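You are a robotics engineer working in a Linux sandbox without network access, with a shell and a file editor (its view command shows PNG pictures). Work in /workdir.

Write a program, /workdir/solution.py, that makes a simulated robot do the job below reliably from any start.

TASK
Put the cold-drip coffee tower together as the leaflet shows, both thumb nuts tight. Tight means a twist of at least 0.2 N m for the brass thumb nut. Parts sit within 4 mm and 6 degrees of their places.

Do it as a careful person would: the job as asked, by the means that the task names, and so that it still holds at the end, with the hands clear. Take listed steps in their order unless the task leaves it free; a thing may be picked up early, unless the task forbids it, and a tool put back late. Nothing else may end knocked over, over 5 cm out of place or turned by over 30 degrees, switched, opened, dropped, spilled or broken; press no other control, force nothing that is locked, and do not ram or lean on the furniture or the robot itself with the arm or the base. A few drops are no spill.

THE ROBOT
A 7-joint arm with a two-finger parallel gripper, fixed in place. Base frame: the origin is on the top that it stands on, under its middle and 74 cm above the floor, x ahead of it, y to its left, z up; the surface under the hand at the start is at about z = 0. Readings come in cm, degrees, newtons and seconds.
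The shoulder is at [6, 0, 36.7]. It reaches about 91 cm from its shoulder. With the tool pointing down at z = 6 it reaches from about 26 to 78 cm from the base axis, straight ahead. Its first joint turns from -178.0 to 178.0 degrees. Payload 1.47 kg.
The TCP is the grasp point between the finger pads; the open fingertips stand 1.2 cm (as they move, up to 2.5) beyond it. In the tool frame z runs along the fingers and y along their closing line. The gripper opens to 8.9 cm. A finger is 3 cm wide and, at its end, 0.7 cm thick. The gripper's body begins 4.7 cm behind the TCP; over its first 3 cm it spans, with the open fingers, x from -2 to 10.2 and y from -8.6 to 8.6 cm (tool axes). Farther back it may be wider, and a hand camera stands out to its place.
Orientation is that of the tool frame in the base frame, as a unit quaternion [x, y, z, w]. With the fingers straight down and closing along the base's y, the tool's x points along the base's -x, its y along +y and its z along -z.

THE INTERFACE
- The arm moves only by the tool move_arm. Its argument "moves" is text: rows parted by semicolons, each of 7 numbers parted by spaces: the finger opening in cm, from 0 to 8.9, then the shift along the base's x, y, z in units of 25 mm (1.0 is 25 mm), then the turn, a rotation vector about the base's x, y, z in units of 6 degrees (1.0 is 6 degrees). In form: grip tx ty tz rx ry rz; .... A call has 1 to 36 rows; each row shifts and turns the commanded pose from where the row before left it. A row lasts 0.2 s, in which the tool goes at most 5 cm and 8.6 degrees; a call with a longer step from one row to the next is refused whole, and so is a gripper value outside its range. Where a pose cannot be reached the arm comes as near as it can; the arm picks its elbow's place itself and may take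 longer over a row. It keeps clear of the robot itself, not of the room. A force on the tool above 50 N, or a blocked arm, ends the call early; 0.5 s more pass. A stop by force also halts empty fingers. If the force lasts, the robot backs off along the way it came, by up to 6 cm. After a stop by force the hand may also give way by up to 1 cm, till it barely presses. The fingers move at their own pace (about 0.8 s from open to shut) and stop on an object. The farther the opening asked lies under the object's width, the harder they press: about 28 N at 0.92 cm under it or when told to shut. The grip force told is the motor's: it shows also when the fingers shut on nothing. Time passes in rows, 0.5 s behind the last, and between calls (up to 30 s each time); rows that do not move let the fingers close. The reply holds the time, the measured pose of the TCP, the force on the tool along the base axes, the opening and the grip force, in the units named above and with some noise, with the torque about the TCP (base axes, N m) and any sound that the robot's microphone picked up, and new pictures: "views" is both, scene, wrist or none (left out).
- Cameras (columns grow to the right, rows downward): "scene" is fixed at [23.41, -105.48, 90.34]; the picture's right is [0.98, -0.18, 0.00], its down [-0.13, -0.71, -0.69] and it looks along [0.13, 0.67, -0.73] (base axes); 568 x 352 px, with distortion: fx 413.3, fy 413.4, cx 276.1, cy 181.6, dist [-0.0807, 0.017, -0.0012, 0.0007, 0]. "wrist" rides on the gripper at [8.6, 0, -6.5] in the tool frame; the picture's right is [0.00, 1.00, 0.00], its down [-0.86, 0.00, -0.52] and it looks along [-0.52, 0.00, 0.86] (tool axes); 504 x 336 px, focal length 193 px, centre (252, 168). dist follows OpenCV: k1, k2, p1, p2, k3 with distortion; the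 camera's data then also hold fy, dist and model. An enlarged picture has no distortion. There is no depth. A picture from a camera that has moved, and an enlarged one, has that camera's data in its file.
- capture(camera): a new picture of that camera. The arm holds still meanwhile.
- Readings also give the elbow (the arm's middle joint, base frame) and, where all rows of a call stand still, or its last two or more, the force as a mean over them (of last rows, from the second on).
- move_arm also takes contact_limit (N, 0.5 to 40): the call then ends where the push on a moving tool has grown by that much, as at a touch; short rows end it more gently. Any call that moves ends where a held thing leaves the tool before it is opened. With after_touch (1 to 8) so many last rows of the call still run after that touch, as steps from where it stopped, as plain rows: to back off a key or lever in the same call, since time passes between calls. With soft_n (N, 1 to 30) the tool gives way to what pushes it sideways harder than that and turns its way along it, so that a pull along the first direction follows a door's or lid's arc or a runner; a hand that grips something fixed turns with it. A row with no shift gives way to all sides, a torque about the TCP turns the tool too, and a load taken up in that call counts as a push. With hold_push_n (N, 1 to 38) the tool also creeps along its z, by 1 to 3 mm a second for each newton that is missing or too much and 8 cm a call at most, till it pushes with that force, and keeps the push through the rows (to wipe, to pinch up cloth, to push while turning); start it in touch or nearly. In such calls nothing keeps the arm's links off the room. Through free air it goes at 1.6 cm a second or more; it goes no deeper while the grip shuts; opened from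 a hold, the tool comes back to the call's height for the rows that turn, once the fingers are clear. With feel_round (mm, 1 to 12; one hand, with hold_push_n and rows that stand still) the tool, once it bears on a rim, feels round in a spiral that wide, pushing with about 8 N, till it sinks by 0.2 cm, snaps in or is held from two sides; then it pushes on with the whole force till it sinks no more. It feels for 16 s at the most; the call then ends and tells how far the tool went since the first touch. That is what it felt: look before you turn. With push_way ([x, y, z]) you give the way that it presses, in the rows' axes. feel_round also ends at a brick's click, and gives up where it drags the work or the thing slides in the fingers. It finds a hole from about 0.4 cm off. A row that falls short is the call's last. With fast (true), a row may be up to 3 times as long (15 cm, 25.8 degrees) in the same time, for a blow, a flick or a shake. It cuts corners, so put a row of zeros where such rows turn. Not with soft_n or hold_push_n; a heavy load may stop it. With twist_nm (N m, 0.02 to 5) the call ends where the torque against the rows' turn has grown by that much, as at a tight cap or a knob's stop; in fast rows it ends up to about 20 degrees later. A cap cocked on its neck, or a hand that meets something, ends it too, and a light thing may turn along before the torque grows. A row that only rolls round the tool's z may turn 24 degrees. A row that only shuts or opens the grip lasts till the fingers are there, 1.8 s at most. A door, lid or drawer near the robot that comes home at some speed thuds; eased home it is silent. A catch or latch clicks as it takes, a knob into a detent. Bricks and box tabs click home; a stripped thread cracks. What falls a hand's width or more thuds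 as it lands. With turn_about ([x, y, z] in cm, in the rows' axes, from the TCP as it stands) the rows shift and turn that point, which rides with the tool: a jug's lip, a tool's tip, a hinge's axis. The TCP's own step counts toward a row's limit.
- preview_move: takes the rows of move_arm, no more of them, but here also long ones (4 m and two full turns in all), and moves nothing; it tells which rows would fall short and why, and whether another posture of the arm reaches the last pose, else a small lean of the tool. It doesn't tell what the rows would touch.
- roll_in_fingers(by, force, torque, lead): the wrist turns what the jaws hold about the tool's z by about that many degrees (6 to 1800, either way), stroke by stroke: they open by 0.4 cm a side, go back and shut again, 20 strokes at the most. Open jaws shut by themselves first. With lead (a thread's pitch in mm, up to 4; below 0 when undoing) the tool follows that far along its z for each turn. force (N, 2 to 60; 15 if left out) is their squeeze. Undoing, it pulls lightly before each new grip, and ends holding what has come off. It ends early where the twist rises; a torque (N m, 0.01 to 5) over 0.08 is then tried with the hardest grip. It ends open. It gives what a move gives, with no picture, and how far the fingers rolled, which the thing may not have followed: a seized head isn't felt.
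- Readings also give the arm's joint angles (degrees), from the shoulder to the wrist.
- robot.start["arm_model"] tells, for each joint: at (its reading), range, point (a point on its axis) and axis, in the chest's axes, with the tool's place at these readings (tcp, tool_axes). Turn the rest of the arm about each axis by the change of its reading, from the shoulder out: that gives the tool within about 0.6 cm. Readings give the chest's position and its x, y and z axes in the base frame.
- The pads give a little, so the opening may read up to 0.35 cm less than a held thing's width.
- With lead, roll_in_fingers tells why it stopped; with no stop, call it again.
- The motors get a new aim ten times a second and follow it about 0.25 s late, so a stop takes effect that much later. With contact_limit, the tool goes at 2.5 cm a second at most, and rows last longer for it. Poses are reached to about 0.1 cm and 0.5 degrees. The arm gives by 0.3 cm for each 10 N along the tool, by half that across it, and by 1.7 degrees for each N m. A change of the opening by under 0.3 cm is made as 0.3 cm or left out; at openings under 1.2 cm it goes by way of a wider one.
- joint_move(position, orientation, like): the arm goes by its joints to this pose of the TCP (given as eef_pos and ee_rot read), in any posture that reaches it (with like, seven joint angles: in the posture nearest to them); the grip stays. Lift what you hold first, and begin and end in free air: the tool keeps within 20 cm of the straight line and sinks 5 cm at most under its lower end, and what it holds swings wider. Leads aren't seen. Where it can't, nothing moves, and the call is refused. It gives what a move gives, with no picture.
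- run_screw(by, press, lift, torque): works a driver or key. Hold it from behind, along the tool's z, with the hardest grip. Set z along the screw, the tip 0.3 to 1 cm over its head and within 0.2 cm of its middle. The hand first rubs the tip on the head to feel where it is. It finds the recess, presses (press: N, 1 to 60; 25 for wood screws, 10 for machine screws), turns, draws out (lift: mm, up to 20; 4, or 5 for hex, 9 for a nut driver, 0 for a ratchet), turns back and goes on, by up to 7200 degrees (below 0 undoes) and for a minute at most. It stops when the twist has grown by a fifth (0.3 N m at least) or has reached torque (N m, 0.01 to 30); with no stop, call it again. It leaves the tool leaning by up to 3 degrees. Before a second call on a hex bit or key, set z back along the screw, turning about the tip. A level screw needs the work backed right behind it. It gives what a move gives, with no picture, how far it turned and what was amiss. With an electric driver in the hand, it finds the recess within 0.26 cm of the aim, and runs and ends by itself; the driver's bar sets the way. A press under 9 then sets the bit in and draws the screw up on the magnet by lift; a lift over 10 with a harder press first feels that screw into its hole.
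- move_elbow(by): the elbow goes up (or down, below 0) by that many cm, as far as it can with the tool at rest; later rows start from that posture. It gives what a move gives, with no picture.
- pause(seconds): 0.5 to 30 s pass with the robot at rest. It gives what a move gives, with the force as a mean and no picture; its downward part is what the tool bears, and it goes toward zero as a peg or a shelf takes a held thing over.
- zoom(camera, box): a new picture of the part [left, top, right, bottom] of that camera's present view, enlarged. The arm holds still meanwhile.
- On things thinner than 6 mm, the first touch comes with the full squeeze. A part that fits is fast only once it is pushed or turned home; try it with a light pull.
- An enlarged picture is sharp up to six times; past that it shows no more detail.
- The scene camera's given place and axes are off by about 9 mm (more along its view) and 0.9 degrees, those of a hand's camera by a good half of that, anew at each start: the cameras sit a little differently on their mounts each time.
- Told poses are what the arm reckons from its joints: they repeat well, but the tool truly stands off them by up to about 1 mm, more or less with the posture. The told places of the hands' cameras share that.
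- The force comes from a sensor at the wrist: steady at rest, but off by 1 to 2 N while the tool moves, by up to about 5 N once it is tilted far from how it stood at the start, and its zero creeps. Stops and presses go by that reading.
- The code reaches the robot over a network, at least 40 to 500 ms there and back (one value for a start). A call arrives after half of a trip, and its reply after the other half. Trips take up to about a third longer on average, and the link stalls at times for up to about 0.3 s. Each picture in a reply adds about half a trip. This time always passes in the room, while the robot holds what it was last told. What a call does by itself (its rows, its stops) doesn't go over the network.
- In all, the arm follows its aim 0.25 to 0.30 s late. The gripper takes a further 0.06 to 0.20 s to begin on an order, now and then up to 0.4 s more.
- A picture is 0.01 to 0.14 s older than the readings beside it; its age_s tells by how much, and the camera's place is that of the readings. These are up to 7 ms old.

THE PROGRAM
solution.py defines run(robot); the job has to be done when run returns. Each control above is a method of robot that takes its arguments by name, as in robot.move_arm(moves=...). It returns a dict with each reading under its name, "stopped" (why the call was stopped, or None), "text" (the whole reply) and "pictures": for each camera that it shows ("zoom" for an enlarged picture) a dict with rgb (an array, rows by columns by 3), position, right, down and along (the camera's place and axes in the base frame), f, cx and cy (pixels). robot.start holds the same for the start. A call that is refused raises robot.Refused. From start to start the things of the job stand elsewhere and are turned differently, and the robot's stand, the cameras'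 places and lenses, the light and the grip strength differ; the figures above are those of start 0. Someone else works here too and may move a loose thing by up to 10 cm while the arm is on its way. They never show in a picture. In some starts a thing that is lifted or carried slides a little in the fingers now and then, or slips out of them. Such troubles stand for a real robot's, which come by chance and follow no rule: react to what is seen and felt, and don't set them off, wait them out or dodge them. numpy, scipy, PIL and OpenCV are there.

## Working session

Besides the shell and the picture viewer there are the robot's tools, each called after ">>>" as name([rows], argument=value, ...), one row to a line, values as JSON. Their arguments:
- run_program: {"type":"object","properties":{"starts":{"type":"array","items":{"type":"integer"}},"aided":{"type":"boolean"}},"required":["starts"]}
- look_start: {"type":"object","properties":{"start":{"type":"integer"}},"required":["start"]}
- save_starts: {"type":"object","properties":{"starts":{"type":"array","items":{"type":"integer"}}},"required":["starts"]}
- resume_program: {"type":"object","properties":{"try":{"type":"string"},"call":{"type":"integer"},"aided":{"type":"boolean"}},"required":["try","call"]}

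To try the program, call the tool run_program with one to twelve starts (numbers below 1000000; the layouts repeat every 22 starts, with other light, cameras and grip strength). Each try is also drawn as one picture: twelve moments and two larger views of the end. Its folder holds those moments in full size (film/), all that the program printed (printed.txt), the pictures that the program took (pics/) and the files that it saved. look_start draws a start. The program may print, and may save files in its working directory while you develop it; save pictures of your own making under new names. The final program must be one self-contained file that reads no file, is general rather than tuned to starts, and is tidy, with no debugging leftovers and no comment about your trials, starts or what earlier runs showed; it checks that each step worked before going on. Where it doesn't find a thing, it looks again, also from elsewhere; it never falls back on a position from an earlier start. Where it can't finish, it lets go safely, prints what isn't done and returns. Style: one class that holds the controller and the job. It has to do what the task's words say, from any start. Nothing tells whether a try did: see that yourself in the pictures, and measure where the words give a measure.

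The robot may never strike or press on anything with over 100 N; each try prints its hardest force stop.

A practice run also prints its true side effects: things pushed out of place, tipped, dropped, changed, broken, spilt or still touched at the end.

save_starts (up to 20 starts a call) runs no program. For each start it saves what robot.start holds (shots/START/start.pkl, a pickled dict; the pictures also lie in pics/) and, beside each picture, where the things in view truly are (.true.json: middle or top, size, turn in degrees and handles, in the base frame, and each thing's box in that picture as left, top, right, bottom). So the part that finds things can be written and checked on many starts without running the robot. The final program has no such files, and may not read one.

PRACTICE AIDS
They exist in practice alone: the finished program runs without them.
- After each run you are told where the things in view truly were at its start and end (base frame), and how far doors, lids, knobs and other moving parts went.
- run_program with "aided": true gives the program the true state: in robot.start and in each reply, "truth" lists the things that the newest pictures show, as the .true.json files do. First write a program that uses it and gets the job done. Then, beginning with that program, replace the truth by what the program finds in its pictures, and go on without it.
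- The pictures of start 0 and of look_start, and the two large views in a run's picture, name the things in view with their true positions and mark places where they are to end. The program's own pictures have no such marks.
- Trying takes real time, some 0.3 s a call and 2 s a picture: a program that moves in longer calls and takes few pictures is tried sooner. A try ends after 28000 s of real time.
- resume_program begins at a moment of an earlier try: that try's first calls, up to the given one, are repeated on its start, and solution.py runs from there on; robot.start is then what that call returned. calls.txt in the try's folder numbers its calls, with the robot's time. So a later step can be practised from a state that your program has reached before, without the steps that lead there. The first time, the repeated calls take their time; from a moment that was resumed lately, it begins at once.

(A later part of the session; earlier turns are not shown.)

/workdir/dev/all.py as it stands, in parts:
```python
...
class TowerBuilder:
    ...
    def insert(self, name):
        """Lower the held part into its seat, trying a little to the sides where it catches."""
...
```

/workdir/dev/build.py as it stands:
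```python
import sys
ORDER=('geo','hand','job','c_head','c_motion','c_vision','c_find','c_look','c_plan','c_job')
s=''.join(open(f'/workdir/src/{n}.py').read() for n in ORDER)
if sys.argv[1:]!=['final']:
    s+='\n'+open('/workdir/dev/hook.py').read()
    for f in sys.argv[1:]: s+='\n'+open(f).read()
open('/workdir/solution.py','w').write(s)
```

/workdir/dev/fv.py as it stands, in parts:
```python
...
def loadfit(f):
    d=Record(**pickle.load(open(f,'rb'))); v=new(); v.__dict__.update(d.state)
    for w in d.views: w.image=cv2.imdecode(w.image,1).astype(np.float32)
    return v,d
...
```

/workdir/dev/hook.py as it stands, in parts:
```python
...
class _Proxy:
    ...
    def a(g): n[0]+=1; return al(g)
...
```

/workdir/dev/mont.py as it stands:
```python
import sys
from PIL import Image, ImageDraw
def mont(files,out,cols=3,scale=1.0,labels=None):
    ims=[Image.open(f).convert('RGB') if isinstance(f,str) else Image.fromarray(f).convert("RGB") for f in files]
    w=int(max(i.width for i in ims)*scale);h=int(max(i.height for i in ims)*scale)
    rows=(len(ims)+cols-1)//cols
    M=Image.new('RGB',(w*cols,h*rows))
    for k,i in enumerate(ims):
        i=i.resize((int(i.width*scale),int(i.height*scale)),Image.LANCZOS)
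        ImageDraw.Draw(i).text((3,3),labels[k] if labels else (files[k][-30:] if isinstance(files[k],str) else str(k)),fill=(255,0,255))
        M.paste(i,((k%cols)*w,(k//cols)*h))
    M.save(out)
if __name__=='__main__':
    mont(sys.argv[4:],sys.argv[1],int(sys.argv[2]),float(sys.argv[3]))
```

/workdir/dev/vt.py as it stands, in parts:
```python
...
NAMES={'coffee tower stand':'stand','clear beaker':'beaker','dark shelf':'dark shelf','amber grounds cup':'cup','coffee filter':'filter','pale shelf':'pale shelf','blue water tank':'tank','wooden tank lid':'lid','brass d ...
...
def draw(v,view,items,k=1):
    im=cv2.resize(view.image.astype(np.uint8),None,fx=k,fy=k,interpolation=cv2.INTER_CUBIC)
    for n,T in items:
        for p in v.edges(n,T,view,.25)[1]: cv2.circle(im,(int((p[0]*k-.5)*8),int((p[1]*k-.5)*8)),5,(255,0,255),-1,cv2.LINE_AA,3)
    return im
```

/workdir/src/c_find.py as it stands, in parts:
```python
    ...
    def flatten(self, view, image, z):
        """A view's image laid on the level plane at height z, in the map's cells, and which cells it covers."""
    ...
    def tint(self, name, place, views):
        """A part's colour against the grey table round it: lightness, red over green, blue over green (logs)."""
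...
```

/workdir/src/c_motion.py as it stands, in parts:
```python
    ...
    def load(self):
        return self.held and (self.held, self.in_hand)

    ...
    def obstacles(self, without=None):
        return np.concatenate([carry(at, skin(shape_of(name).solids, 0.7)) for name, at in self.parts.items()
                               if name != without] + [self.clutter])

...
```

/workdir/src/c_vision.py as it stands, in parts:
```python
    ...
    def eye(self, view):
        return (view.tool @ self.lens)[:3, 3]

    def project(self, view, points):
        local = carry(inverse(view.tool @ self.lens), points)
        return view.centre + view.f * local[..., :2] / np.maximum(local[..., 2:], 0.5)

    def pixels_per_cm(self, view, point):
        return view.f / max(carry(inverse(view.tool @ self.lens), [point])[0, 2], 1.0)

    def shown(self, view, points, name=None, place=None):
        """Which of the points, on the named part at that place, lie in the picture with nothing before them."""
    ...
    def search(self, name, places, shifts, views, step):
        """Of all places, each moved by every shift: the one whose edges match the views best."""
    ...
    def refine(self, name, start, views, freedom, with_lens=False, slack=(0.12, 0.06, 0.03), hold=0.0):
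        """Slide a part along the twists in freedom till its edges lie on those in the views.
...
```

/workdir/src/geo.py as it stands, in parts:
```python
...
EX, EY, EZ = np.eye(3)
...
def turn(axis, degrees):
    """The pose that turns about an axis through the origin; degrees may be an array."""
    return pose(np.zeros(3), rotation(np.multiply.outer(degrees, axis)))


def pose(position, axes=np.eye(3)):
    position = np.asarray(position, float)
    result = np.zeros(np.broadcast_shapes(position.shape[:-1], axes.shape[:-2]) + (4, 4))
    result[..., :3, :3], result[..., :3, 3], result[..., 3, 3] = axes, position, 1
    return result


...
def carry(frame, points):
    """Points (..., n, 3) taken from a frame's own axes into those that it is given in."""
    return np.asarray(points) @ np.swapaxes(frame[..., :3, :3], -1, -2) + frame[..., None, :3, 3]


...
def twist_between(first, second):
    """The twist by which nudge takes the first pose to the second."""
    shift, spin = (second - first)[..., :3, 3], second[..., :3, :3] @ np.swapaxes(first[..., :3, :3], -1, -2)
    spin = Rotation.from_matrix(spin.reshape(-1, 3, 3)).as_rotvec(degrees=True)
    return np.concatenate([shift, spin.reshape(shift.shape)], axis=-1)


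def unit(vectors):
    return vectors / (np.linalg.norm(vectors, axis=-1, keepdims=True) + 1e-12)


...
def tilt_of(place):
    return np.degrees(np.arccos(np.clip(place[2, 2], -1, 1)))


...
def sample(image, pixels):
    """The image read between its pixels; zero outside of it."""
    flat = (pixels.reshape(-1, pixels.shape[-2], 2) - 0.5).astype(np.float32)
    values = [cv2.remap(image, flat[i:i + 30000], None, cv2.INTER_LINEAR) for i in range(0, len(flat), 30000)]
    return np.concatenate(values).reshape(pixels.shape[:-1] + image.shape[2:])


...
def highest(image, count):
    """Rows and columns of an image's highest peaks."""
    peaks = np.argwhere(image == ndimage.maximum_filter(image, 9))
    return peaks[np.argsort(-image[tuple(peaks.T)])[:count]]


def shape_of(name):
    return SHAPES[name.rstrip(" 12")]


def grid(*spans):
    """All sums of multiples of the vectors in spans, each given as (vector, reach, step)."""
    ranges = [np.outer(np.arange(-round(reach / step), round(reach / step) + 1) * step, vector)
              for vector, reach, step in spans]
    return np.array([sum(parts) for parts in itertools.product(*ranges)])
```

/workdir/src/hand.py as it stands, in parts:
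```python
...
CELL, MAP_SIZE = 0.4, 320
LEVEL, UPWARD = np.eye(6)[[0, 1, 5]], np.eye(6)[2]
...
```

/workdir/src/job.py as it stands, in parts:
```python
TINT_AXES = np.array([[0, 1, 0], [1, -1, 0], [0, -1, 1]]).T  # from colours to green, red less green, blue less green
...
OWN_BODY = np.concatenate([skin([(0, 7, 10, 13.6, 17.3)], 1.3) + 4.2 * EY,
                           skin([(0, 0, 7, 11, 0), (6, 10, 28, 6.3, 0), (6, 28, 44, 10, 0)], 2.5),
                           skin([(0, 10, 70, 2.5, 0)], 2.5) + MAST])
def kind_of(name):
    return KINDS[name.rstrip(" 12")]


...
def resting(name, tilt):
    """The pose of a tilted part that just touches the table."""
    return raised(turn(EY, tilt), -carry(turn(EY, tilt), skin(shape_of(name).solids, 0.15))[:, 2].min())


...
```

```bash
cd /workdir && cat dev/hook.py dev/vt.py dev/fv.py
```

```text
# development instrumentation, appended to the program by build.py
import pickle as _pk, time as _time, traceback as _tb, os as _os, json as _json
_NAMES={'coffee tower stand':'stand','clear beaker':'beaker','dark shelf':'dark shelf','amber grounds cup':'cup','coffee filter':'filter','pale shelf':'pale shelf','blue water tank':'tank','wooden tank lid':'lid','brass drip valve':'valve','brass thumb nut':'nut','wooden valve holder':'holder'}
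class _Proxy:
    def __init__(s,robot,n=0): s._r=robot; s.n=n; s.start=robot.start; s.Refused=robot.Refused; s.log=open('log.txt','w'); s.truth=robot.start.get('truth'); s.t0=_time.time(); s.raw=open('raw.txt','w'); s.pic=None; s.j=[]
    def __getattr__(s,name):
        def f(**kw):
            s.n+=1
            try: r=getattr(s._r,name)(**kw)
            except s._r.Refused as e:
                s.say('REFUSED',name,_f(kw.get('like',[]),0),'from',_f(s.j,0)); raise
            if r.get('truth'): s.truth=r['truth']
            s.j=r.get('joint angles',s.j)
            a={k:(v if k!='moves' else f'{v.count(";")+1} rows {v.split(";")[-1]}') for k,v in kw.items()}
            print(s.n,name,a,{k:r.get(k) for k in ('time','eef_pos','contact_force','moment','gripper_width','gripper_force','joint angles','stopped') if r.get(k) is not None},r['text'] if name in('roll_in_fingers',) or 'sound' in r['text'] or 'would fall short' in r else '',file=s.raw,flush=True)
            if r.get('stopped') and name!='roll_in_fingers' and not (kw.get('contact_limit')==3.5): s.say('  stopped:',name,r['stopped'].replace('the force on the tool changed by as much as was asked','touch')[:70].split(';')[0],r['eef_pos'])
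            if name=='roll_in_fingers': s.say('  roll',r['fingers rolled'],r['eef_pos'][2],'torque' in str(r['stopped']))
            for k in r:
                if 'sound' in k or 'heard' in k: s.say('  SOUND',r[k])
            if 'would fall short' in r: s.say('  short:',r['text'][:260].replace('\n',' '))
            return r
        return f
    def say(s,*a): print(f'[{s.n} {_time.time()-s.t0:.0f}s]',*a,file=s.log,flush=True)
def _f(a,d=2): return '['+' '.join(f'{v:.{d}f}' for v in np.ravel(a))+']'
def _wrap(name,after):
    orig=getattr(TowerBuilder,name,None)
    if orig is None: return
    def f(self,*a,**k):
        old=Record(parts=dict(self.parts),in_hand=self.in_hand,tool=self.tool,t=_time.time(),held=self.held)
        r=orig(self,*a,**k); m=after(self,old,r,*a,**k)
        if m: self.robot.say(name,m)
        return r
    setattr(TowerBuilder,name,f)
def _state(s): return {k:v for k,v in s.__dict__.items() if k not in('robot','reading','align')}
def _ck(s,tag): _pk.dump((s.robot.n,_state(s)),open(f'ck_{s.robot.n}_{tag.replace(" ","")}.pkl','wb'))
_ref=TowerBuilder.refine
def _refine(s,name,place,views,freedom,*a,**k):
    r=_ref(s,name,place,views,freedom,*a,**k); s.robot.last=r
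    if len(views)<=3 and views and (views[-1].f>200 or s.held==name):
        _os.makedirs('fit',exist_ok=True)
        vs=[Record(**{**v.__dict__,'image':cv2.imencode('.png',v.image.astype(np.uint8))[1],'fields':{}}) for v in views]
        _pk.dump(dict(name=name,start=place,place=r[0],share=r[1],views=vs,freedom=freedom,state=_state(s),truth=s.robot.truth),open(f'fit/{s.robot.n:04d}_{name.replace(" ","")}.pkl','wb'))
    return r
TowerBuilder.refine=_refine
_fc=TowerBuilder.find_clutter
def _clut(s,views):
    _pk.dump((s.robot.start.get('truth'),_state(s),[Record(**{**v.__dict__,'image':v.image.astype(np.uint8),'fields':{}}) for v in views]),open('survey.pkl','wb')); return _fc(s,views)
TowerBuilder.find_clutter=_clut
_wrap('survey',lambda s,o,r:(_ck(s,'survey'),f'lens {_f(twist_between(LENS,s.lens))} missing {set(STEPS)-set(s.parts)} clutter {len(s.clutter)}')[1])
_wrap('choose_grasp',lambda s,o,r,n,*a,**k:f'{n} cost {r.cost:.1f} {_time.time()-o.t:.0f}s '+(f'pick {_f(to_polar(r.tool),0)} w{r.grip.width} grip {_f(r.grip.pose[:3,3],1)}' if np.isfinite(r.cost) else '') if r.cost>7 else '')
def _ins(s,o,r,n,*a):
    t=twist_between(o.parts[n],s.parts[n]); e=_terr(s,n,s.parts[n])
    if (a and s.robot.last[1]<.7) or e or s.robot.last[1]<.65 or np.abs(t[:3]).max()>.25: return f'{n} {bool(r)} q{s.robot.last[1]:.2f} {_f(t[[0,1,5]])}{e}'
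_wrap('inspect',_ins)
_wrap('relocate',lambda s,o,r,n,*a:f'{n} {_f(s.parts[n][:3,3],1)} tilt {tilt_of(s.parts[n]):.0f}{_terr(s,n,s.parts[n])}')
def _terr(s,n,T):
    c=carry(T,[[0,0,{'valve':4.35,'lid':1.0}.get(n,shape_of(n).height/2)]])[0]; ts=[t for t in s.robot.truth or [] if _NAMES.get(t['name'])==n.rstrip(' 12')]
    if not ts: return ''
    t=min(ts,key=lambda t:np.linalg.norm(t['centre']-c)); e=c-t['centre']; ti=tilt_of(T)-t.get('tilt',0)
    return f' TRUTH-ERR {_f(e,1)} tilt {ti:.0f}' if np.abs(e).max()>.25 or abs(ti)>2.5 else ''
def _mh(s,o,r,*a,**k):
    t=twist_between(o.in_hand,s.in_hand); e=_terr(s,s.held,r)
    if e or s.robot.last[1]<.65 or np.abs(t[:3]).max()>.15 or np.abs(t[3:]).max()>1: return f'q{s.robot.last[1]:.2f} {_f(t)} w{s.reading["gripper_width"]}{e}'
_wrap('measure_held',_mh)
_wrap('find_tower',lambda s,o,r:_f(twist_between(o.parts['stand'],s.parts['stand'])))
_wrap('take',lambda s,o,r,n,*a:f'{n} {r} F{s.reading["gripper_force"]}' if not r or n=='beaker' else '')
_wrap('put_aside',lambda s,o,r:f'{o.held} at {_f(to_polar(s.parts[o.held])[:3],0)}')
_wrap('review',lambda s,o,r,n:f'{n} {r} q{s.robot.last[1]:.2f} {_f(twist_between(o.parts[n],s.parts[n]))}{_terr(s,n,s.parts[n])}' if not r or s.robot.last[1]<.7 or _terr(s,n,s.parts[n]) or np.abs(twist_between(o.parts[n],s.parts[n])/[1,1,1,15,15,15]).max()>.15 else '')
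_wrap('align',lambda s,o,r,g:f'{_f(twist_between(g,r))}' if np.abs(twist_between(g,r)/[1,1,3,8,8,8]).max()>.08 else '')
_wrap('reach',lambda s,o,r,t,*a:'' if r else (_pk.dump((_state(s),{k:v for k,v in s.reading.items() if k!='pictures'},t,a),open(f'noway_{s.robot.n}.pkl','wb')),f'FAILED {_f(to_polar(t),0)}')[1])
_wrap('can_follow',lambda s,o,r,*a:'' if r else 'NO')
_ins0=TowerBuilder.insert
def _insert(s,name):
    n=[0]; al=s.align
    def a(g): n[0]+=1; return al(g)
    s.align=a
    try: return _ins0(s,name)
    finally:
        del s.align
        if n[0]>1: s.robot.say('insert tries',n[0])
TowerBuilder.insert=_insert
_fit=TowerBuilder.fit
def _fit2(s,name):
    _ck(s,name); s.robot.say('=====',name,'t',s.reading['time']); return _fit(s,name)
TowerBuilder.fit=_fit2
_ti=Trouble.__init__
def _tinit(e,*a): _ti(e,*a); _P and _P[0].say('TROUBLE',*a,_f(_P[1].tool[:3,3],0))
Trouble.__init__=_tinit; _P=[]
def run(robot):
    b=TowerBuilder(_Proxy(robot)); _P[:]=[b.robot,b]
    if robot.start.get('time',0)>0:
        b.robot.n,st=_pk.load(open(open('/workdir/dev/resume').read().strip(),'rb')); b.__dict__.update(st); b.aim=st.get('aim',b.tool)
    try: b.work()
    except Exception: b.robot.say(_tb.format_exc()); _ck(b,'crash')
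    b.robot.say('END',b.done,'t',b.reading['time'])
_fd=TowerBuilder.find
def _find(s,name,views,maps,*a):
    r=_fd(s,name,views,maps,*a)
    if a:
        vs=[Record(**{**v.__dict__,'image':cv2.imencode('.png',v.image.astype(np.uint8))[1],'fields':{}}) for v in views]
        _pk.dump(dict(name=name,place=r,views=vs,state=_state(s),truth=s.robot.truth),open(f'find_{s.robot.n:04d}_{name.replace(" ","")}.pkl','wb'))
    return r
TowerBuilder.find=_find
import sys,pickle,json,glob,time,os
sys.path.insert(0,'/workdir/dev')
from mont import mont
ORDER=('geo','hand','job','c_head','c_motion','c_vision','c_find','c_look','c_plan','c_job')
src=''.join(open(f'/workdir/src/{n}.py').read() for n in ORDER if os.path.exists(f'/workdir/src/{n}.py'))
exec(compile(src,'/workdir/dev/all.py','exec')); open('/workdir/dev/all.py','w').write(src)
NAMES={'coffee tower stand':'stand','clear beaker':'beaker','dark shelf':'dark shelf','amber grounds cup':'cup','coffee filter':'filter','pale shelf':'pale shelf','blue water tank':'tank','wooden tank lid':'lid','brass drip valve':'valve','brass thumb nut':'nut','wooden valve holder':'holder'}
def truth_of(things):
    out={};k=0
    for t in things:
        n=NAMES.get(t['name'])
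        if not n: continue
        if n=='nut': k+=1; n=f'nut {k}'
        c=np.array(t['centre'],float)
        if n=='valve': out[n]=pose(c)@turn(EZ,t['yaw']+VOFF)@turn(EY,t['tilt'])@pose([0,0,-4.35])
        else: out[n]=pose(c-[0,0,t['size'][2]/2 if c[2]-t['size'][2]/2>.15 else c[2]])@turn(EZ,t['yaw'])
    return out
VOFF=-90
def new():
    return TowerBuilder(Record(start={'gripper_width':8.88,'eef_pos':[30,0,30],'ee_rot':[0,1,0,0]}))
def draw(v,view,items,k=1):
    im=cv2.resize(view.image.astype(np.uint8),None,fx=k,fy=k,interpolation=cv2.INTER_CUBIC)
    for n,T in items:
        for p in v.edges(n,T,view,.25)[1]: cv2.circle(im,(int((p[0]*k-.5)*8),int((p[1]*k-.5)*8)),5,(255,0,255),-1,cv2.LINE_AA,3)
    return im
import sys; sys.path.insert(0,'/workdir/dev')
from vt import *
def loadfit(f):
    d=Record(**pickle.load(open(f,'rb'))); v=new(); v.__dict__.update(d.state)
    for w in d.views: w.image=cv2.imdecode(w.image,1).astype(np.float32)
    return v,d
if __name__=='__main__':
    run=sys.argv[1]; ims=[]; lab=[]
    for n in sys.argv[4:]:
        for f in sorted(glob.glob(f'/workdir/runs/{run}/fit/{int(n):04d}_*')):
            v,d=loadfit(f); ims.append(draw(v,d.views[-1],[(d.name,d.place)],1.5)); lab.append(f'{n} {d.name} {d.share:.2f}')
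    mont(ims,'/workdir/v/a.png',int(sys.argv[2]),float(sys.argv[3])/1.5,lab)
```

```bash
cd /workdir && grep -H "slipped" runs/0{1,2}*/log.txt | cut -c1-150; ls runs | awk -F_ '{print $1}' | uniq -c | tr '\n' ' '
```

```text
runs/015_start2/log.txt:[268 240s] TROUBLE the pale shelf slipped out of the fingers
runs/015_start2/log.txt:    raise Trouble(f"the {name} slipped out of the fingers")
runs/015_start2/log.txt:<run_path>.Trouble: the pale shelf slipped out of the fingers
runs/020_start2/log.txt:[539 1173s] TROUBLE the valve slipped out of the fingers
runs/024_start0/log.txt:[444 1043s] TROUBLE the lid slipped out of the fingers [58 -43 34]
runs/024_start7/log.txt:[100 188s] TROUBLE the dark shelf slipped out of the fingers [69 -35 9]
runs/024_start7/log.txt:[206 344s] TROUBLE the filter slipped out of the fingers [43 -15 34]
runs/024_start9/log.txt:[510 1138s] TROUBLE the valve slipped out of the fingers [34 33 42]
runs/027_start0/log.txt:[317 450s] TROUBLE the nut 2 slipped out of the fingers [58 -31 9]
      1 002       1 003       1 004       1 005       1 006       1 007       1 008       6 009       4 010       4 011       1 012       4 013       1 014       2 015       2 016       1 017       1 018       1 019       4 020       1 021       4 022       1 023       8 024       1 025      12 026       2 027       3 028 
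```

```bash
cd /workdir && cat > dev/t_find.py <<'E'
import sys; sys.path.insert(0,'/workdir/dev')
from fv import *
seen=set()
for f in sorted(glob.glob('/workdir/runs/028*/find_*')):
    d=pickle.load(open(f,'rb')); n=d['name']
    ts=[(t['centre'],t.get('tilt',0),t['yaw']) for t in d['truth'] if NAMES.get(t['name'])==n.rstrip(' 12') and 0<t['centre'][2]<20]
    key=(f.split('/')[-2],n,str(ts),len(d['views']),d['place'] is None)
    if key in seen or not ts: continue
    seen.add(key)
    p=d['place']
    print(f.split('/')[-2][9:],f.split('_')[-2],n,len(d['views']),ts, None if p is None else (carry(p,[shape_of(n).height/2*EZ])[0].round(1).tolist(),round(tilt_of(p))))
E
python3 dev/t_find.py
```

```text
18 0103 beaker 4 [([66.2, -28.5, 2.9], 90, 175.0)] ([66.3, -28.5, 2.9], 90)
18 0260 cup 4 [([66.7, -10.3, 2.7], 68, 95.0)] ([67.2, -8.5, 2.5], 90)
18 0279 cup 4 [([66.7, -10.3, 2.7], 68, 95.0)] None
18 0291 cup 8 [([66.7, -10.3, 2.7], 68, 95.0)] None
18 0342 cup 24 [([66.7, -10.3, 2.7], 68, 95.0)] None
18 0722 nut 1 4 [([62.0, -34.8, 0.8], 0, 82.0), ([49.5, 10.9, 0.8], 180, 156.0)] ([49.5, 10.9, 0.8], 0)
18 0767 nut 1 4 [([62.0, -34.8, 0.8], 0, 82.0), ([47.8, 12.3, 1.4], 90, 74.0)] ([47.2, 12.4, 0.8], 0)
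18 0867 nut 1 4 [([62.0, -34.8, 0.8], 0, 82.0), ([47.8, 12.3, 1.4], 90, 74.0)] None
18 0879 nut 1 8 [([62.0, -34.8, 0.8], 0, 82.0), ([47.8, 12.3, 1.4], 90, 74.0)] ([47.5, 12.4, 0.8], 180)
18 0917 nut 1 8 [([62.0, -34.8, 0.8], 0, 82.0), ([47.8, 12.3, 1.4], 90, 74.0)] None
18 0968 nut 1 24 [([62.0, -34.8, 0.8], 0, 82.0), ([47.8, 12.3, 1.4], 90, 74.0)] None
18 1308 nut 2 4 [([67.9, -55.6, 1.4], 90, -102.0), ([47.8, 12.3, 1.4], 90, 74.0)] ([67.7, -55.9, 0.8], 180)
19 0094 beaker 4 [([52.9, 32.2, 2.9], 90, 95.0)] ([52.9, 32.2, 2.9], 90)
19 0121 beaker 4 [([52.9, 32.2, 2.9], 90, 95.0)] None
19 0133 beaker 8 [([52.9, 32.2, 2.9], 90, 95.0)] None
19 0177 beaker 22 [([52.9, 32.2, 2.9], 90, 95.0)] ([52.9, 32.2, 2.9], 90)
19 0253 beaker 22 [([52.9, 32.2, 2.9], 90, 95.0)] None
19 0601 cup 4 [([61.5, 18.7, 3.7], 0, 83.0)] ([61.6, 18.6, 3.7], 0)
19 0682 filter 4 [([56.5, 23.6, 1.3], 104, 128.0)] ([53.1, 32.3, 1.4], 103)
19 0743 filter 4 [([56.5, 23.6, 1.3], 104, 128.0)] None
19 0755 filter 8 [([56.5, 23.6, 1.3], 104, 128.0)] None
19 0799 filter 22 [([56.5, 23.6, 1.3], 104, 128.0)] ([21.7, 8.7, 1.4], 103)
19 0879 nut 1 4 [([70.7, 23.5, 0.8], 180, -45.0), ([54.1, 5.8, 0.8], 0, 75.0)] ([70.9, 23.4, 0.8], 0)
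19 0921 nut 1 4 [([64.8, 21.2, 1.4], 90, -149.0), ([54.1, 5.8, 0.8], 0, 75.0)] None
19 0933 nut 1 8 [([64.8, 21.2, 1.4], 90, -149.0), ([54.1, 5.8, 0.8], 0, 75.0)] None
19 0977 nut 1 22 [([64.8, 21.2, 1.4], 90, -149.0), ([54.1, 5.8, 0.8], 0, 75.0)] None
19 1288 nut 2 4 [([64.8, 21.2, 1.4], 90, -149.0), ([63.5, 6.0, 0.8], 180, -69.0)] ([63.6, 6.0, 0.8], 0)
19 1331 nut 2 4 [([64.8, 21.2, 1.4], 90, -149.0), ([60.2, 5.7, 1.4], 90, -33.0)] ([64.9, 21.8, 0.8], 0)
19 1369 nut 2 4 [([64.8, 21.2, 1.4], 90, -149.0), ([60.2, 5.7, 1.4], 90, -33.0)] None
19 1381 nut 2 8 [([64.8, 21.2, 1.4], 90, -149.0), ([60.2, 5.7, 1.4], 90, -33.0)] None
19 1425 nut 2 22 [([64.8, 21.2, 1.4], 90, -149.0), ([60.2, 5.7, 1.4], 90, -33.0)] None
19 1734 tank 4 [([53.8, -0.2, 3.5], 59, -115.0)] None
19 1746 tank 8 [([53.8, -0.2, 3.5], 59, -115.0)] None
19 1790 tank 22 [([53.8, -0.2, 3.5], 59, -115.0)] None
6 0542 cup 4 [([58.9, -24.2, 2.5], 90, 122.0)] ([58.8, -24.4, 2.7], 73)
6 0721 filter 4 [([58.1, -6.4, 1.3], 104, 107.0)] ([42.0, 19.8, 1.4], 103)
6 0744 filter 4 [([58.1, -6.4, 1.3], 104, 107.0)] None
6 0753 filter 7 [([58.1, -6.4, 1.3], 104, 107.0)] None
6 0803 filter 23 [([58.1, -6.4, 1.3], 104, 107.0)] None
6 1175 nut 1 4 [([48.1, 2.3, 0.8], 180, 23.0), ([36.9, 16.7, 0.8], 0, -26.0)] ([48.2, 2.3, 0.8], 0)
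6 1220 nut 1 4 [([52.5, 3.3, 1.4], 90, -146.0), ([36.9, 16.7, 0.8], 0, -26.0)] None
6 1232 nut 1 8 [([52.5, 3.3, 1.4], 90, -146.0), ([36.9, 16.7, 0.8], 0, -26.0)] ([52.3, 3.8, 0.8], 0)
6 1263 nut 1 8 [([52.5, 3.3, 1.4], 90, -146.0), ([36.9, 16.7, 0.8], 0, -26.0)] None
6 1313 nut 1 24 [([52.5, 3.3, 1.4], 90, -146.0), ([36.9, 16.7, 0.8], 0, -26.0)] None
6 1646 nut 2 4 [([52.5, 3.3, 1.4], 90, -146.0), ([36.1, 6.3, 1.4], 90, -168.0)] ([36.0, 5.9, 0.8], 180)
6 1688 nut 2 4 [([52.5, 3.3, 1.4], 90, -146.0), ([39.8, 13.8, 0.8], 180, -44.0)] ([39.9, 13.8, 0.8], 0)
6 1735 nut 2 4 [([52.5, 3.3, 1.4], 90, -146.0), ([39.2, 13.5, 1.4], 90, -119.0)] ([38.9, 13.9, 0.8], 0)
6 1754 nut 2 4 [([52.5, 3.3, 1.4], 90, -146.0), ([39.2, 13.5, 1.4], 90, -119.0)] None
6 1766 nut 2 8 [([52.5, 3.3, 1.4], 90, -146.0), ([39.2, 13.5, 1.4], 90, -119.0)] None
6 1816 nut 2 24 [([52.5, 3.3, 1.4], 90, -146.0), ([39.2, 13.5, 1.4], 90, -119.0)] None
```

```bash
cd /workdir && cat > dev/t_find2.py <<'E'
import sys; sys.path.insert(0,'/workdir/dev')
from fv import *
CASES=[('18','0260'),('18','0279'),('18','0767'),('18','0867'),('18','1308'),('19','0094'),('19','0121'),('19','0682'),('19','0743'),('19','0921'),('19','1331'),('19','1734'),('6','0542'),('6','0721'),('6','1220'),('6','1646'),('6','1735'),('6','1175'),('19','0879'),('18','0722')]
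def case(s,c):
    v,d=loadfit(glob.glob(f'/workdir/runs/028_start{s}/find_{c}*')[0])
    ts=[t for t in d.truth if NAMES.get(t['name'])==d.name.rstrip(' 12') and 0<t['centre'][2]<20]
    d.t=min(ts,key=lambda t:np.linalg.norm(t['centre'][:2]-v.lost[:2,3])-(5 if t.get('tilt',0) else 0))
    return v,d
if __name__=='__main__':
  ims=[];lab=[]
  for s,c in CASES:
    v,d=case(s,c); n=d.name; t=d.t; c3=np.array(t['centre']); ti=t.get('tilt',0)
    Ps=pose(c3)@turn(EZ,np.arange(0,360,6))@turn(EY,ti)@pose(-shape_of(n).height/2*EZ)
    P=v.search(n,Ps,grid((EX,.3,.15),(EY,.3,.15)),d.views,.2)
    P,sh=v.refine(n,P,d.views,LEVEL if ti%180 else LEVEL[:2],slack=(.3,.12))
    tt=v.tint(n,P,d.views); odd=np.linalg.norm((tt-kind_of(n).tint)*[.45,1,.8])
    r=resting(n,ti)
    print(s,c,n,ti,f'share {sh:.2f} tint',tt.round(2),f'odd {odd:.2f} lim {.12+.25*np.linalg.norm(kind_of(n).tint[1:]):.2f}','z',c3[2],carry(r,[shape_of(n).height/2*EZ])[0,2].round(2),'dist',np.linalg.norm(c3[:2]-v.lost[:2,3]).round(1))
    w=min(d.views,key=lambda w:np.linalg.norm(v.eye(w)-c3)+100*(not v.shown(w,c3[None]+[0,0,2])[0]))
    px=v.project(w,c3[None])[0]; k=5
    im=draw(v,w,[],k); im2=draw(v,w,[(n,P)],k); R=int((shape_of(n).height/2+2.5)*v.pixels_per_cm(w,c3)*k); x,y=(px*k).astype(int)
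    crop=lambda im:cv2.resize(cv2.copyMakeBorder(im,R,R,R,R,cv2.BORDER_CONSTANT)[y:y+2*R,x:x+2*R],(190,190))
    ims.append(np.hstack([crop(im),crop(im2)])); lab.append(f'{s} {c} {n} {sh:.2f}')
  mont(ims,'/workdir/v/a.png',4,1,lab)
E
rm -f v/a.png; python3 dev/t_find2.py
```

```text
18 0260 cup 68 share 0.73 tint [-0.19  0.29 -0.47] odd 0.12 lim 0.28 z 2.7 2.96 dist 8.1
18 0279 cup 68 share 0.73 tint [-0.17  0.27 -0.38] odd 0.18 lim 0.28 z 2.7 2.96 dist 5.2
18 0767 nut 1 90 share 0.84 tint [-0.35  0.13 -0.49] odd 0.25 lim 0.28 z 1.4 1.35 dist 0.9
18 0867 nut 1 90 share 0.00 tint [9. 9. 9.] odd 12.37 lim 0.28 z 1.4 1.35 dist 29.0
18 1308 nut 2 90 share 0.57 tint [-0.76  0.17 -0.63] odd 0.41 lim 0.28 z 1.4 1.35 dist 22.2
19 0094 beaker 90 share 0.32 tint [ 0.22 -0.12  0.04] odd 0.03 lim 0.16 z 2.9 2.9 dist 10.0
19 0121 beaker 90 share 0.30 tint [ 0.26 -0.12  0.05] odd 0.04 lim 0.16 z 2.9 2.9 dist 3.4
19 0682 filter 104 share 0.69 tint [ 0.29 -0.04  0.02] odd 0.04 lim 0.14 z 1.3 1.4 dist 10.2
19 0743 filter 104 share 0.68 tint [ 0.26 -0.04  0.01] odd 0.06 lim 0.14 z 1.3 1.4 dist 5.9
19 0921 nut 1 90 share 0.65 tint [ 0.26  0.05 -0.36] odd 0.24 lim 0.28 z 1.4 1.35 dist 0.8
19 1331 nut 2 90 share 0.67 tint [-0.15  0.16 -0.38] odd 0.23 lim 0.28 z 1.4 1.35 dist 1.1
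19 1734 tank 59 share 0.64 tint [-0.13 -0.45  0.38] odd 0.09 lim 0.26 z 3.5 3.82 dist 7.8
6 0542 cup 90 share 0.70 tint [-0.28  0.32 -0.48] odd 0.08 lim 0.28 z 2.5 2.5 dist 6.9
6 0721 filter 104 share 0.74 tint [ 0.09 -0.05  0.03] odd 0.13 lim 0.14 z 1.3 1.4 dist 5.2
6 1220 nut 1 90 share 0.76 tint [-0.05  0.05 -0.41] odd 0.22 lim 0.28 z 1.4 1.35 dist 1.2
6 1646 nut 2 90 share 0.64 tint [ 0.23  0.13 -0.47] odd 0.13 lim 0.28 z 1.4 1.35 dist 11.0
6 1735 nut 2 90 share 0.80 tint [-0.2   0.14 -0.38] odd 0.25 lim 0.28 z 1.4 1.35 dist 0.8
6 1175 nut 1 180 share 0.76 tint [ 0.42  0.08 -0.69] odd 0.16 lim 0.28 z 0.8 0.8 dist 7.6
19 0879 nut 1 180 share 0.63 tint [ 0.5   0.18 -0.67] odd 0.16 lim 0.28 z 0.8 0.8 dist 4.6
18 0722 nut 1 180 share 0.77 tint [ 0.43  0.19 -0.72] odd 0.15 lim 0.28 z 0.8 0.8 dist 2.1
```

View /workdir/v/a.png

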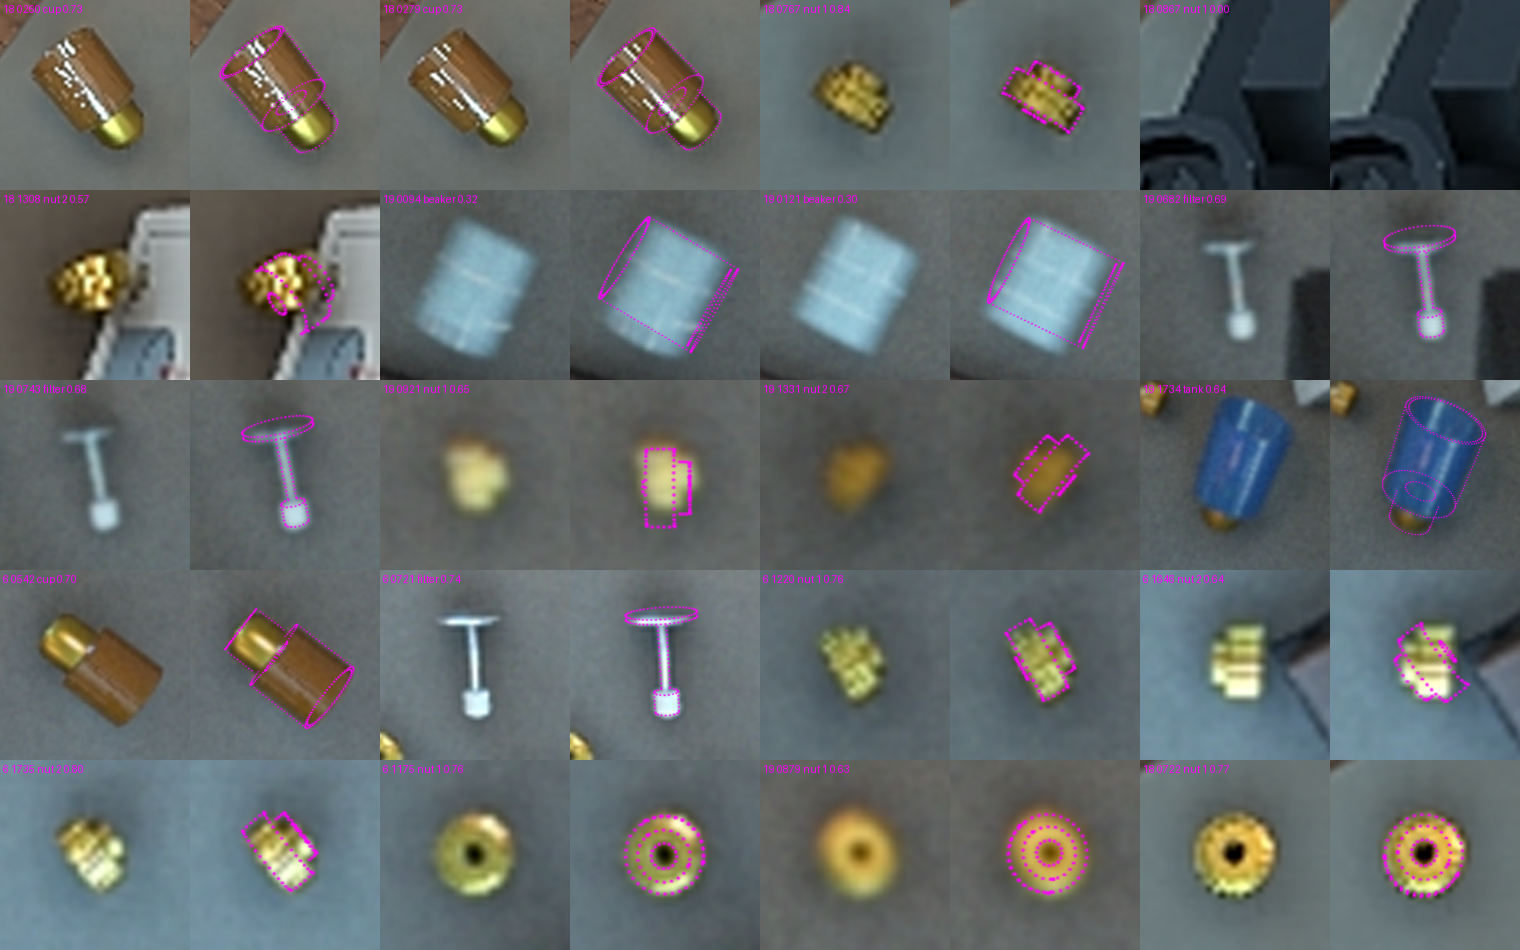

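```bash
cd /workdir && cat > dev/t_find3.py <<'E'
import sys; sys.path.insert(0,'/workdir/dev')
from t_find2 import *
def cmap(v,name,views,z):
    part=kind_of(name); W=np.array([.3,1,.8]); w=unit(part.tint*W)
    flat=[v.flatten(view,(np.log(view.image+5)@TINT_AXES*W).astype(np.float32),z) for view in views]
    cnt=sum(c.astype(np.float32) for _,c in flat)
    tot=sum(im*c[...,None] for im,c in flat)
    s=part.width/CELL/3.5
    B=lambda s:cv2.GaussianBlur(tot,(0,0),s)/(cv2.GaussianBlur(cnt,(0,0),s)[...,None]+1e-3)
    blob=B(s)-B(2.5*s)
    along=blob@w
    return (along-np.linalg.norm(blob-along[...,None]*w,axis=2))*(cnt>0), B(.5)
if __name__=='__main__':
  ims=[];lab=[]
  for s,c in CASES:
    v,d=case(s,c); n=d.name; t=d.t; c3=np.array(t['centre']); ti=t.get('tilt',0)
    m,B=cmap(v,n,d.views,kind_of(n).width/2)
    cells=v.corner+CELL*np.moveaxis(np.indices((MAP_SIZE,MAP_SIZE))[::-1],0,-1)
    pk=highest(m,60); P=cells[tuple(pk.T)]
    known=np.concatenate([v.obstacles(),OWN_BODY]); dk=cKDTree(known[:,:2]).query(P)[0]
    keep=dk>.7; val=m[tuple(pk.T)][keep]; P=P[keep]
    dist=np.linalg.norm(P-c3[:2],axis=1); dl=np.linalg.norm(P-v.lost[:2,3],axis=1)
    i=np.flatnonzero(dist<3.2)
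    o=np.argsort(-val/(1+(dl/20)**2)); j=np.flatnonzero(dist[o]<3.2)
    print(s,c,n,ti,'rank',i[:2],dist[i[:2]].round(1),val[i[:2]].round(3),'best',val[0].round(3),'rank w/ dist',j[:2])
E
python3 dev/t_find3.py
```

```text
18 0260 cup 68 rank [1] [0.9] [0.205] best 0.219 rank w/ dist [0]
18 0279 cup 68 rank [2] [1.2] [0.135] best 0.223 rank w/ dist [0]
18 0767 nut 1 90 rank [0] [0.3] [0.31] best 0.31 rank w/ dist [0]
18 0867 nut 1 90 rank [] [] [] best 0.276 rank w/ dist []
18 1308 nut 2 90 rank [0] [0.2] [0.329] best 0.329 rank w/ dist [0]
19 0094 beaker 90 rank [6] [2.] [0.056] best 0.154 rank w/ dist [2]
19 0121 beaker 90 rank [2] [0.9] [0.075] best 0.128 rank w/ dist [0]
19 0682 filter 104 rank [5 9] [1.3 2.7] [0.046 0.041] best 0.074 rank w/ dist [2 3]
19 0743 filter 104 rank [0 3] [2.4 2. ] [0.066 0.061] best 0.066 rank w/ dist [0 1]
19 0921 nut 1 90 rank [1] [0.3] [0.16] best 0.209 rank w/ dist [0]
19 1331 nut 2 90 rank [0] [0.] [0.286] best 0.286 rank w/ dist [0]
19 1734 tank 59 rank [0] [0.5] [0.249] best 0.249 rank w/ dist [0]
6 0542 cup 90 rank [0] [0.6] [0.256] best 0.256 rank w/ dist [0]
6 0721 filter 104 rank [3 8] [1.9 1.7] [0.075 0.059] best 0.116 rank w/ dist [0 1]
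6 1220 nut 1 90 rank [0] [0.2] [0.198] best 0.198 rank w/ dist [0]
6 1646 nut 2 90 rank [1] [0.5] [0.247] best 0.317 rank w/ dist [0]
6 1735 nut 2 90 rank [1] [0.2] [0.224] best 0.314 rank w/ dist [0]
6 1175 nut 1 180 rank [0] [0.5] [0.311] best 0.311 rank w/ dist [0]
19 0879 nut 1 180 rank [0] [0.4] [0.235] best 0.235 rank w/ dist [0]
18 0722 nut 1 180 rank [0] [0.1] [0.347] best 0.347 rank w/ dist [0]
```

```bash
cd /workdir && cat > dev/t_b.py <<'E'
import sys; sys.path.insert(0,'/workdir/dev')
from t_find2 import *
v,d=case('19','0094'); n='beaker'; c3=np.array(d.t['centre'])
print(d.place.round(2), d.t)
for yaw in range(0,360,15):
    P=pose(c3)@turn(EZ,yaw)@turn(EY,90)@pose(-3.4*EZ)
    Q,sh=v.refine(n,P,d.views,LEVEL,slack=(.3,.12)); print(yaw,round(sh,2),twist_between(P,Q)[[0,1,5]].round(1),end=' | ')
ims=[]
for f in sorted(glob.glob('/workdir/runs/028_start19/fit/01[01]*'))[:4]:
    w,e=loadfit(f); ims.append(draw(w,e.views[-1],[(e.name,e.place)],1)); print(f,e.share)
mont(ims,'/workdir/v/a.png',2,1,['']*len(ims))
E
rm -f v/a.png; python3 dev/t_b.py; sed -n '/DROP beaker/,/not found/p' runs/028_start19/log.txt | cut -c1-150
```

```text
[[ 0.   -0.06  1.   49.54]
 [ 0.    1.    0.06 31.97]
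 [-1.    0.    0.    2.9 ]
 [ 0.    0.    0.    1.  ]] {'name': 'clear beaker', 'centre': [52.9, 32.2, 2.9], 'size': [5.8, 5.8, 6.8], 'yaw': 95.0, 'tilt': 90, 'foot_top_z': [-1.2, 7.0]}
0 0.55 [ 0.  -0.3  4.1] | 15 0.55 [-0.1  0.5 -8.6] | 30 0.34 [-0.2  0.7 -4.4] | 45 0.3 [-0.1 -0.1  4.3] | 60 0.33 [-0.2 -0.1 -1.6] | 75 0.31 [ 0.4 -0.1  5.2] | 90 0.32 [ 0.2 -0.2 -0.3] | 105 0.3 [0.4 0.4 0.4] | 120 0.3 [-0.  -0.1 -3.2] | 135 0.29 [-0.2 -0.5 -2.7] | 150 0.34 [0.1 0.4 6.3] | 165 0.37 [0.  0.4 4.1] | 180 0.54 [-0.   0.3  5.3] | 195 0.55 [ 0.1 -0.4 -7.5] | 210 0.33 [ 0.1 -0.6 -6. ] | 225 0.3 [-0.4  0.2  6.9] | 240 0.33 [ 0.  -0.1 -2.3] | 255 0.31 [ 0.2 -0.1 -2.7] | 270 0.33 [ 0.3  0.1 -1.2] | 285 0.27 [ 0.8  0.2 -7.7] | 300 0.32 [-0.4 -0.2  5.5] | 315 0.32 [ 0.  -0.2 -3.9] | 330 0.32 [-0.4 -0.3  4.8] | 345 0.39 [-0.2 -0.5  8.9] | /workdir/runs/028_start19/fit/0100_beaker.pkl 0.5534323473549739
/workdir/runs/028_start19/fit/0108_beaker.pkl 0.537715464617727
[81 107s] DROP beaker [63 33 9] tilt 10 -> [([52.9, 32.2, 2.9], 90)]
[81 107s] TROUBLE dropped [64 33 15]
[94 119s] relocate beaker [49.5 32.0 2.9] tilt 90
[100 125s] inspect beaker True q0.55 [6.79 0.48 -178.66]
[100 125s] take beaker False F0.2
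[100 127s] choose_grasp beaker cost 7.4 2s pick [56 36 4 -44 -10 -21] w5.8 grip [-1.9 -0.0 5.1]
[108 133s] inspect beaker False q0.54 [0.00 0.00 0.00]
[177 197s] relocate beaker [49.5 31.9 2.9] tilt 90
[177 197s] take beaker False F0.0
[183 205s] inspect beaker False q0.53 [0.00 0.00 0.00]
[253 269s] TROUBLE the beaker was not found [51 -5 38]
```

View /workdir/v/a.png

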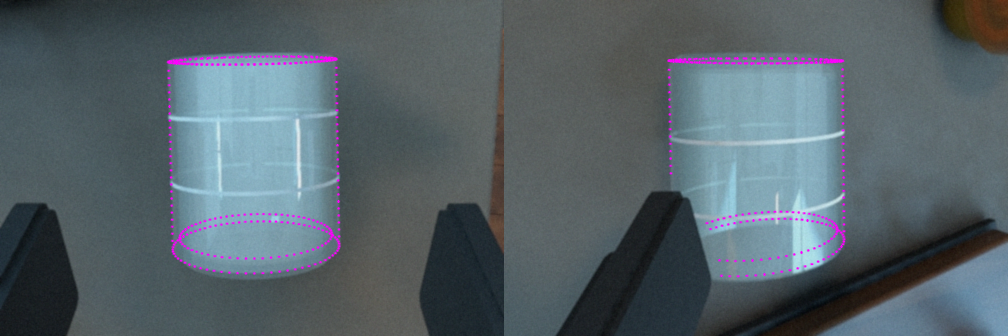

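```bash
cd /workdir && cat > dev/t_b.py <<'E'
import sys; sys.path.insert(0,'/workdir/dev')
from t_find2 import *
for run,pat in (('028_start19','010'),('028_start18','01[01]')):
  for f in sorted(glob.glob(f'/workdir/runs/{run}/fit/{pat}*beaker*'))[:2]:
    w,e=loadfit(f); t=[t for t in e.truth if 'beaker' in t['name']][0]; view=e.views[-1]
    P=pose(t['centre'])@turn(EZ,t['yaw']-90)@turn(EY,90)@pose(-3.4*EZ)
    P,sh=w.refine('beaker',P,[view],LEVEL,slack=(.1,.05)); print(f[-30:],t['centre'],round(sh,2))
    zs=np.arange(-.2,7,.04); ang=np.radians(np.linspace(120,240,30))
    pr=[sample(view.image,w.project(view,carry(P,np.c_[2.9*np.cos(ang),2.9*np.sin(ang),0*ang+z]))[None]).mean() for z in zs]
    pr=np.array(pr); hp=pr-ndimage.gaussian_filter1d(pr,6); print([(round(zs[i],2),round(hp[i],1)) for i in np.argsort(-hp)[:8]])
E
python3 dev/t_b.py | sed 's/np.float..//g'
```

```text
28_start19/fit/0100_beaker.pkl [52.9, 32.2, 2.9] 0.57
[((2.08), (25.8)), ((2.12), (22.6)), ((4.28), (22.5)), ((4.32), (22.4)), ((2.04), (16.7)), ((0.32), (12.9)), ((0.28), (12.6)), ((4.24), (11.8))]
28_start19/fit/0108_beaker.pkl [52.9, 32.2, 2.9] 0.66
[((4.2), (39.0)), ((4.16), (34.2)), ((2.0), (30.6)), ((1.96), (30.3)), ((4.24), (26.3)), ((2.04), (19.0)), ((0.2), (18.5)), ((0.24), (17.4))]
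28_start18/fit/0109_beaker.pkl [66.2, -28.5, 2.9] 0.71
[((4.36), (45.9)), ((4.32), (45.6)), ((2.16), (37.3)), ((2.12), (36.8)), ((0.32), (29.6)), ((4.28), (25.3)), ((0.36), (24.3)), ((0.4), (20.9))]
```

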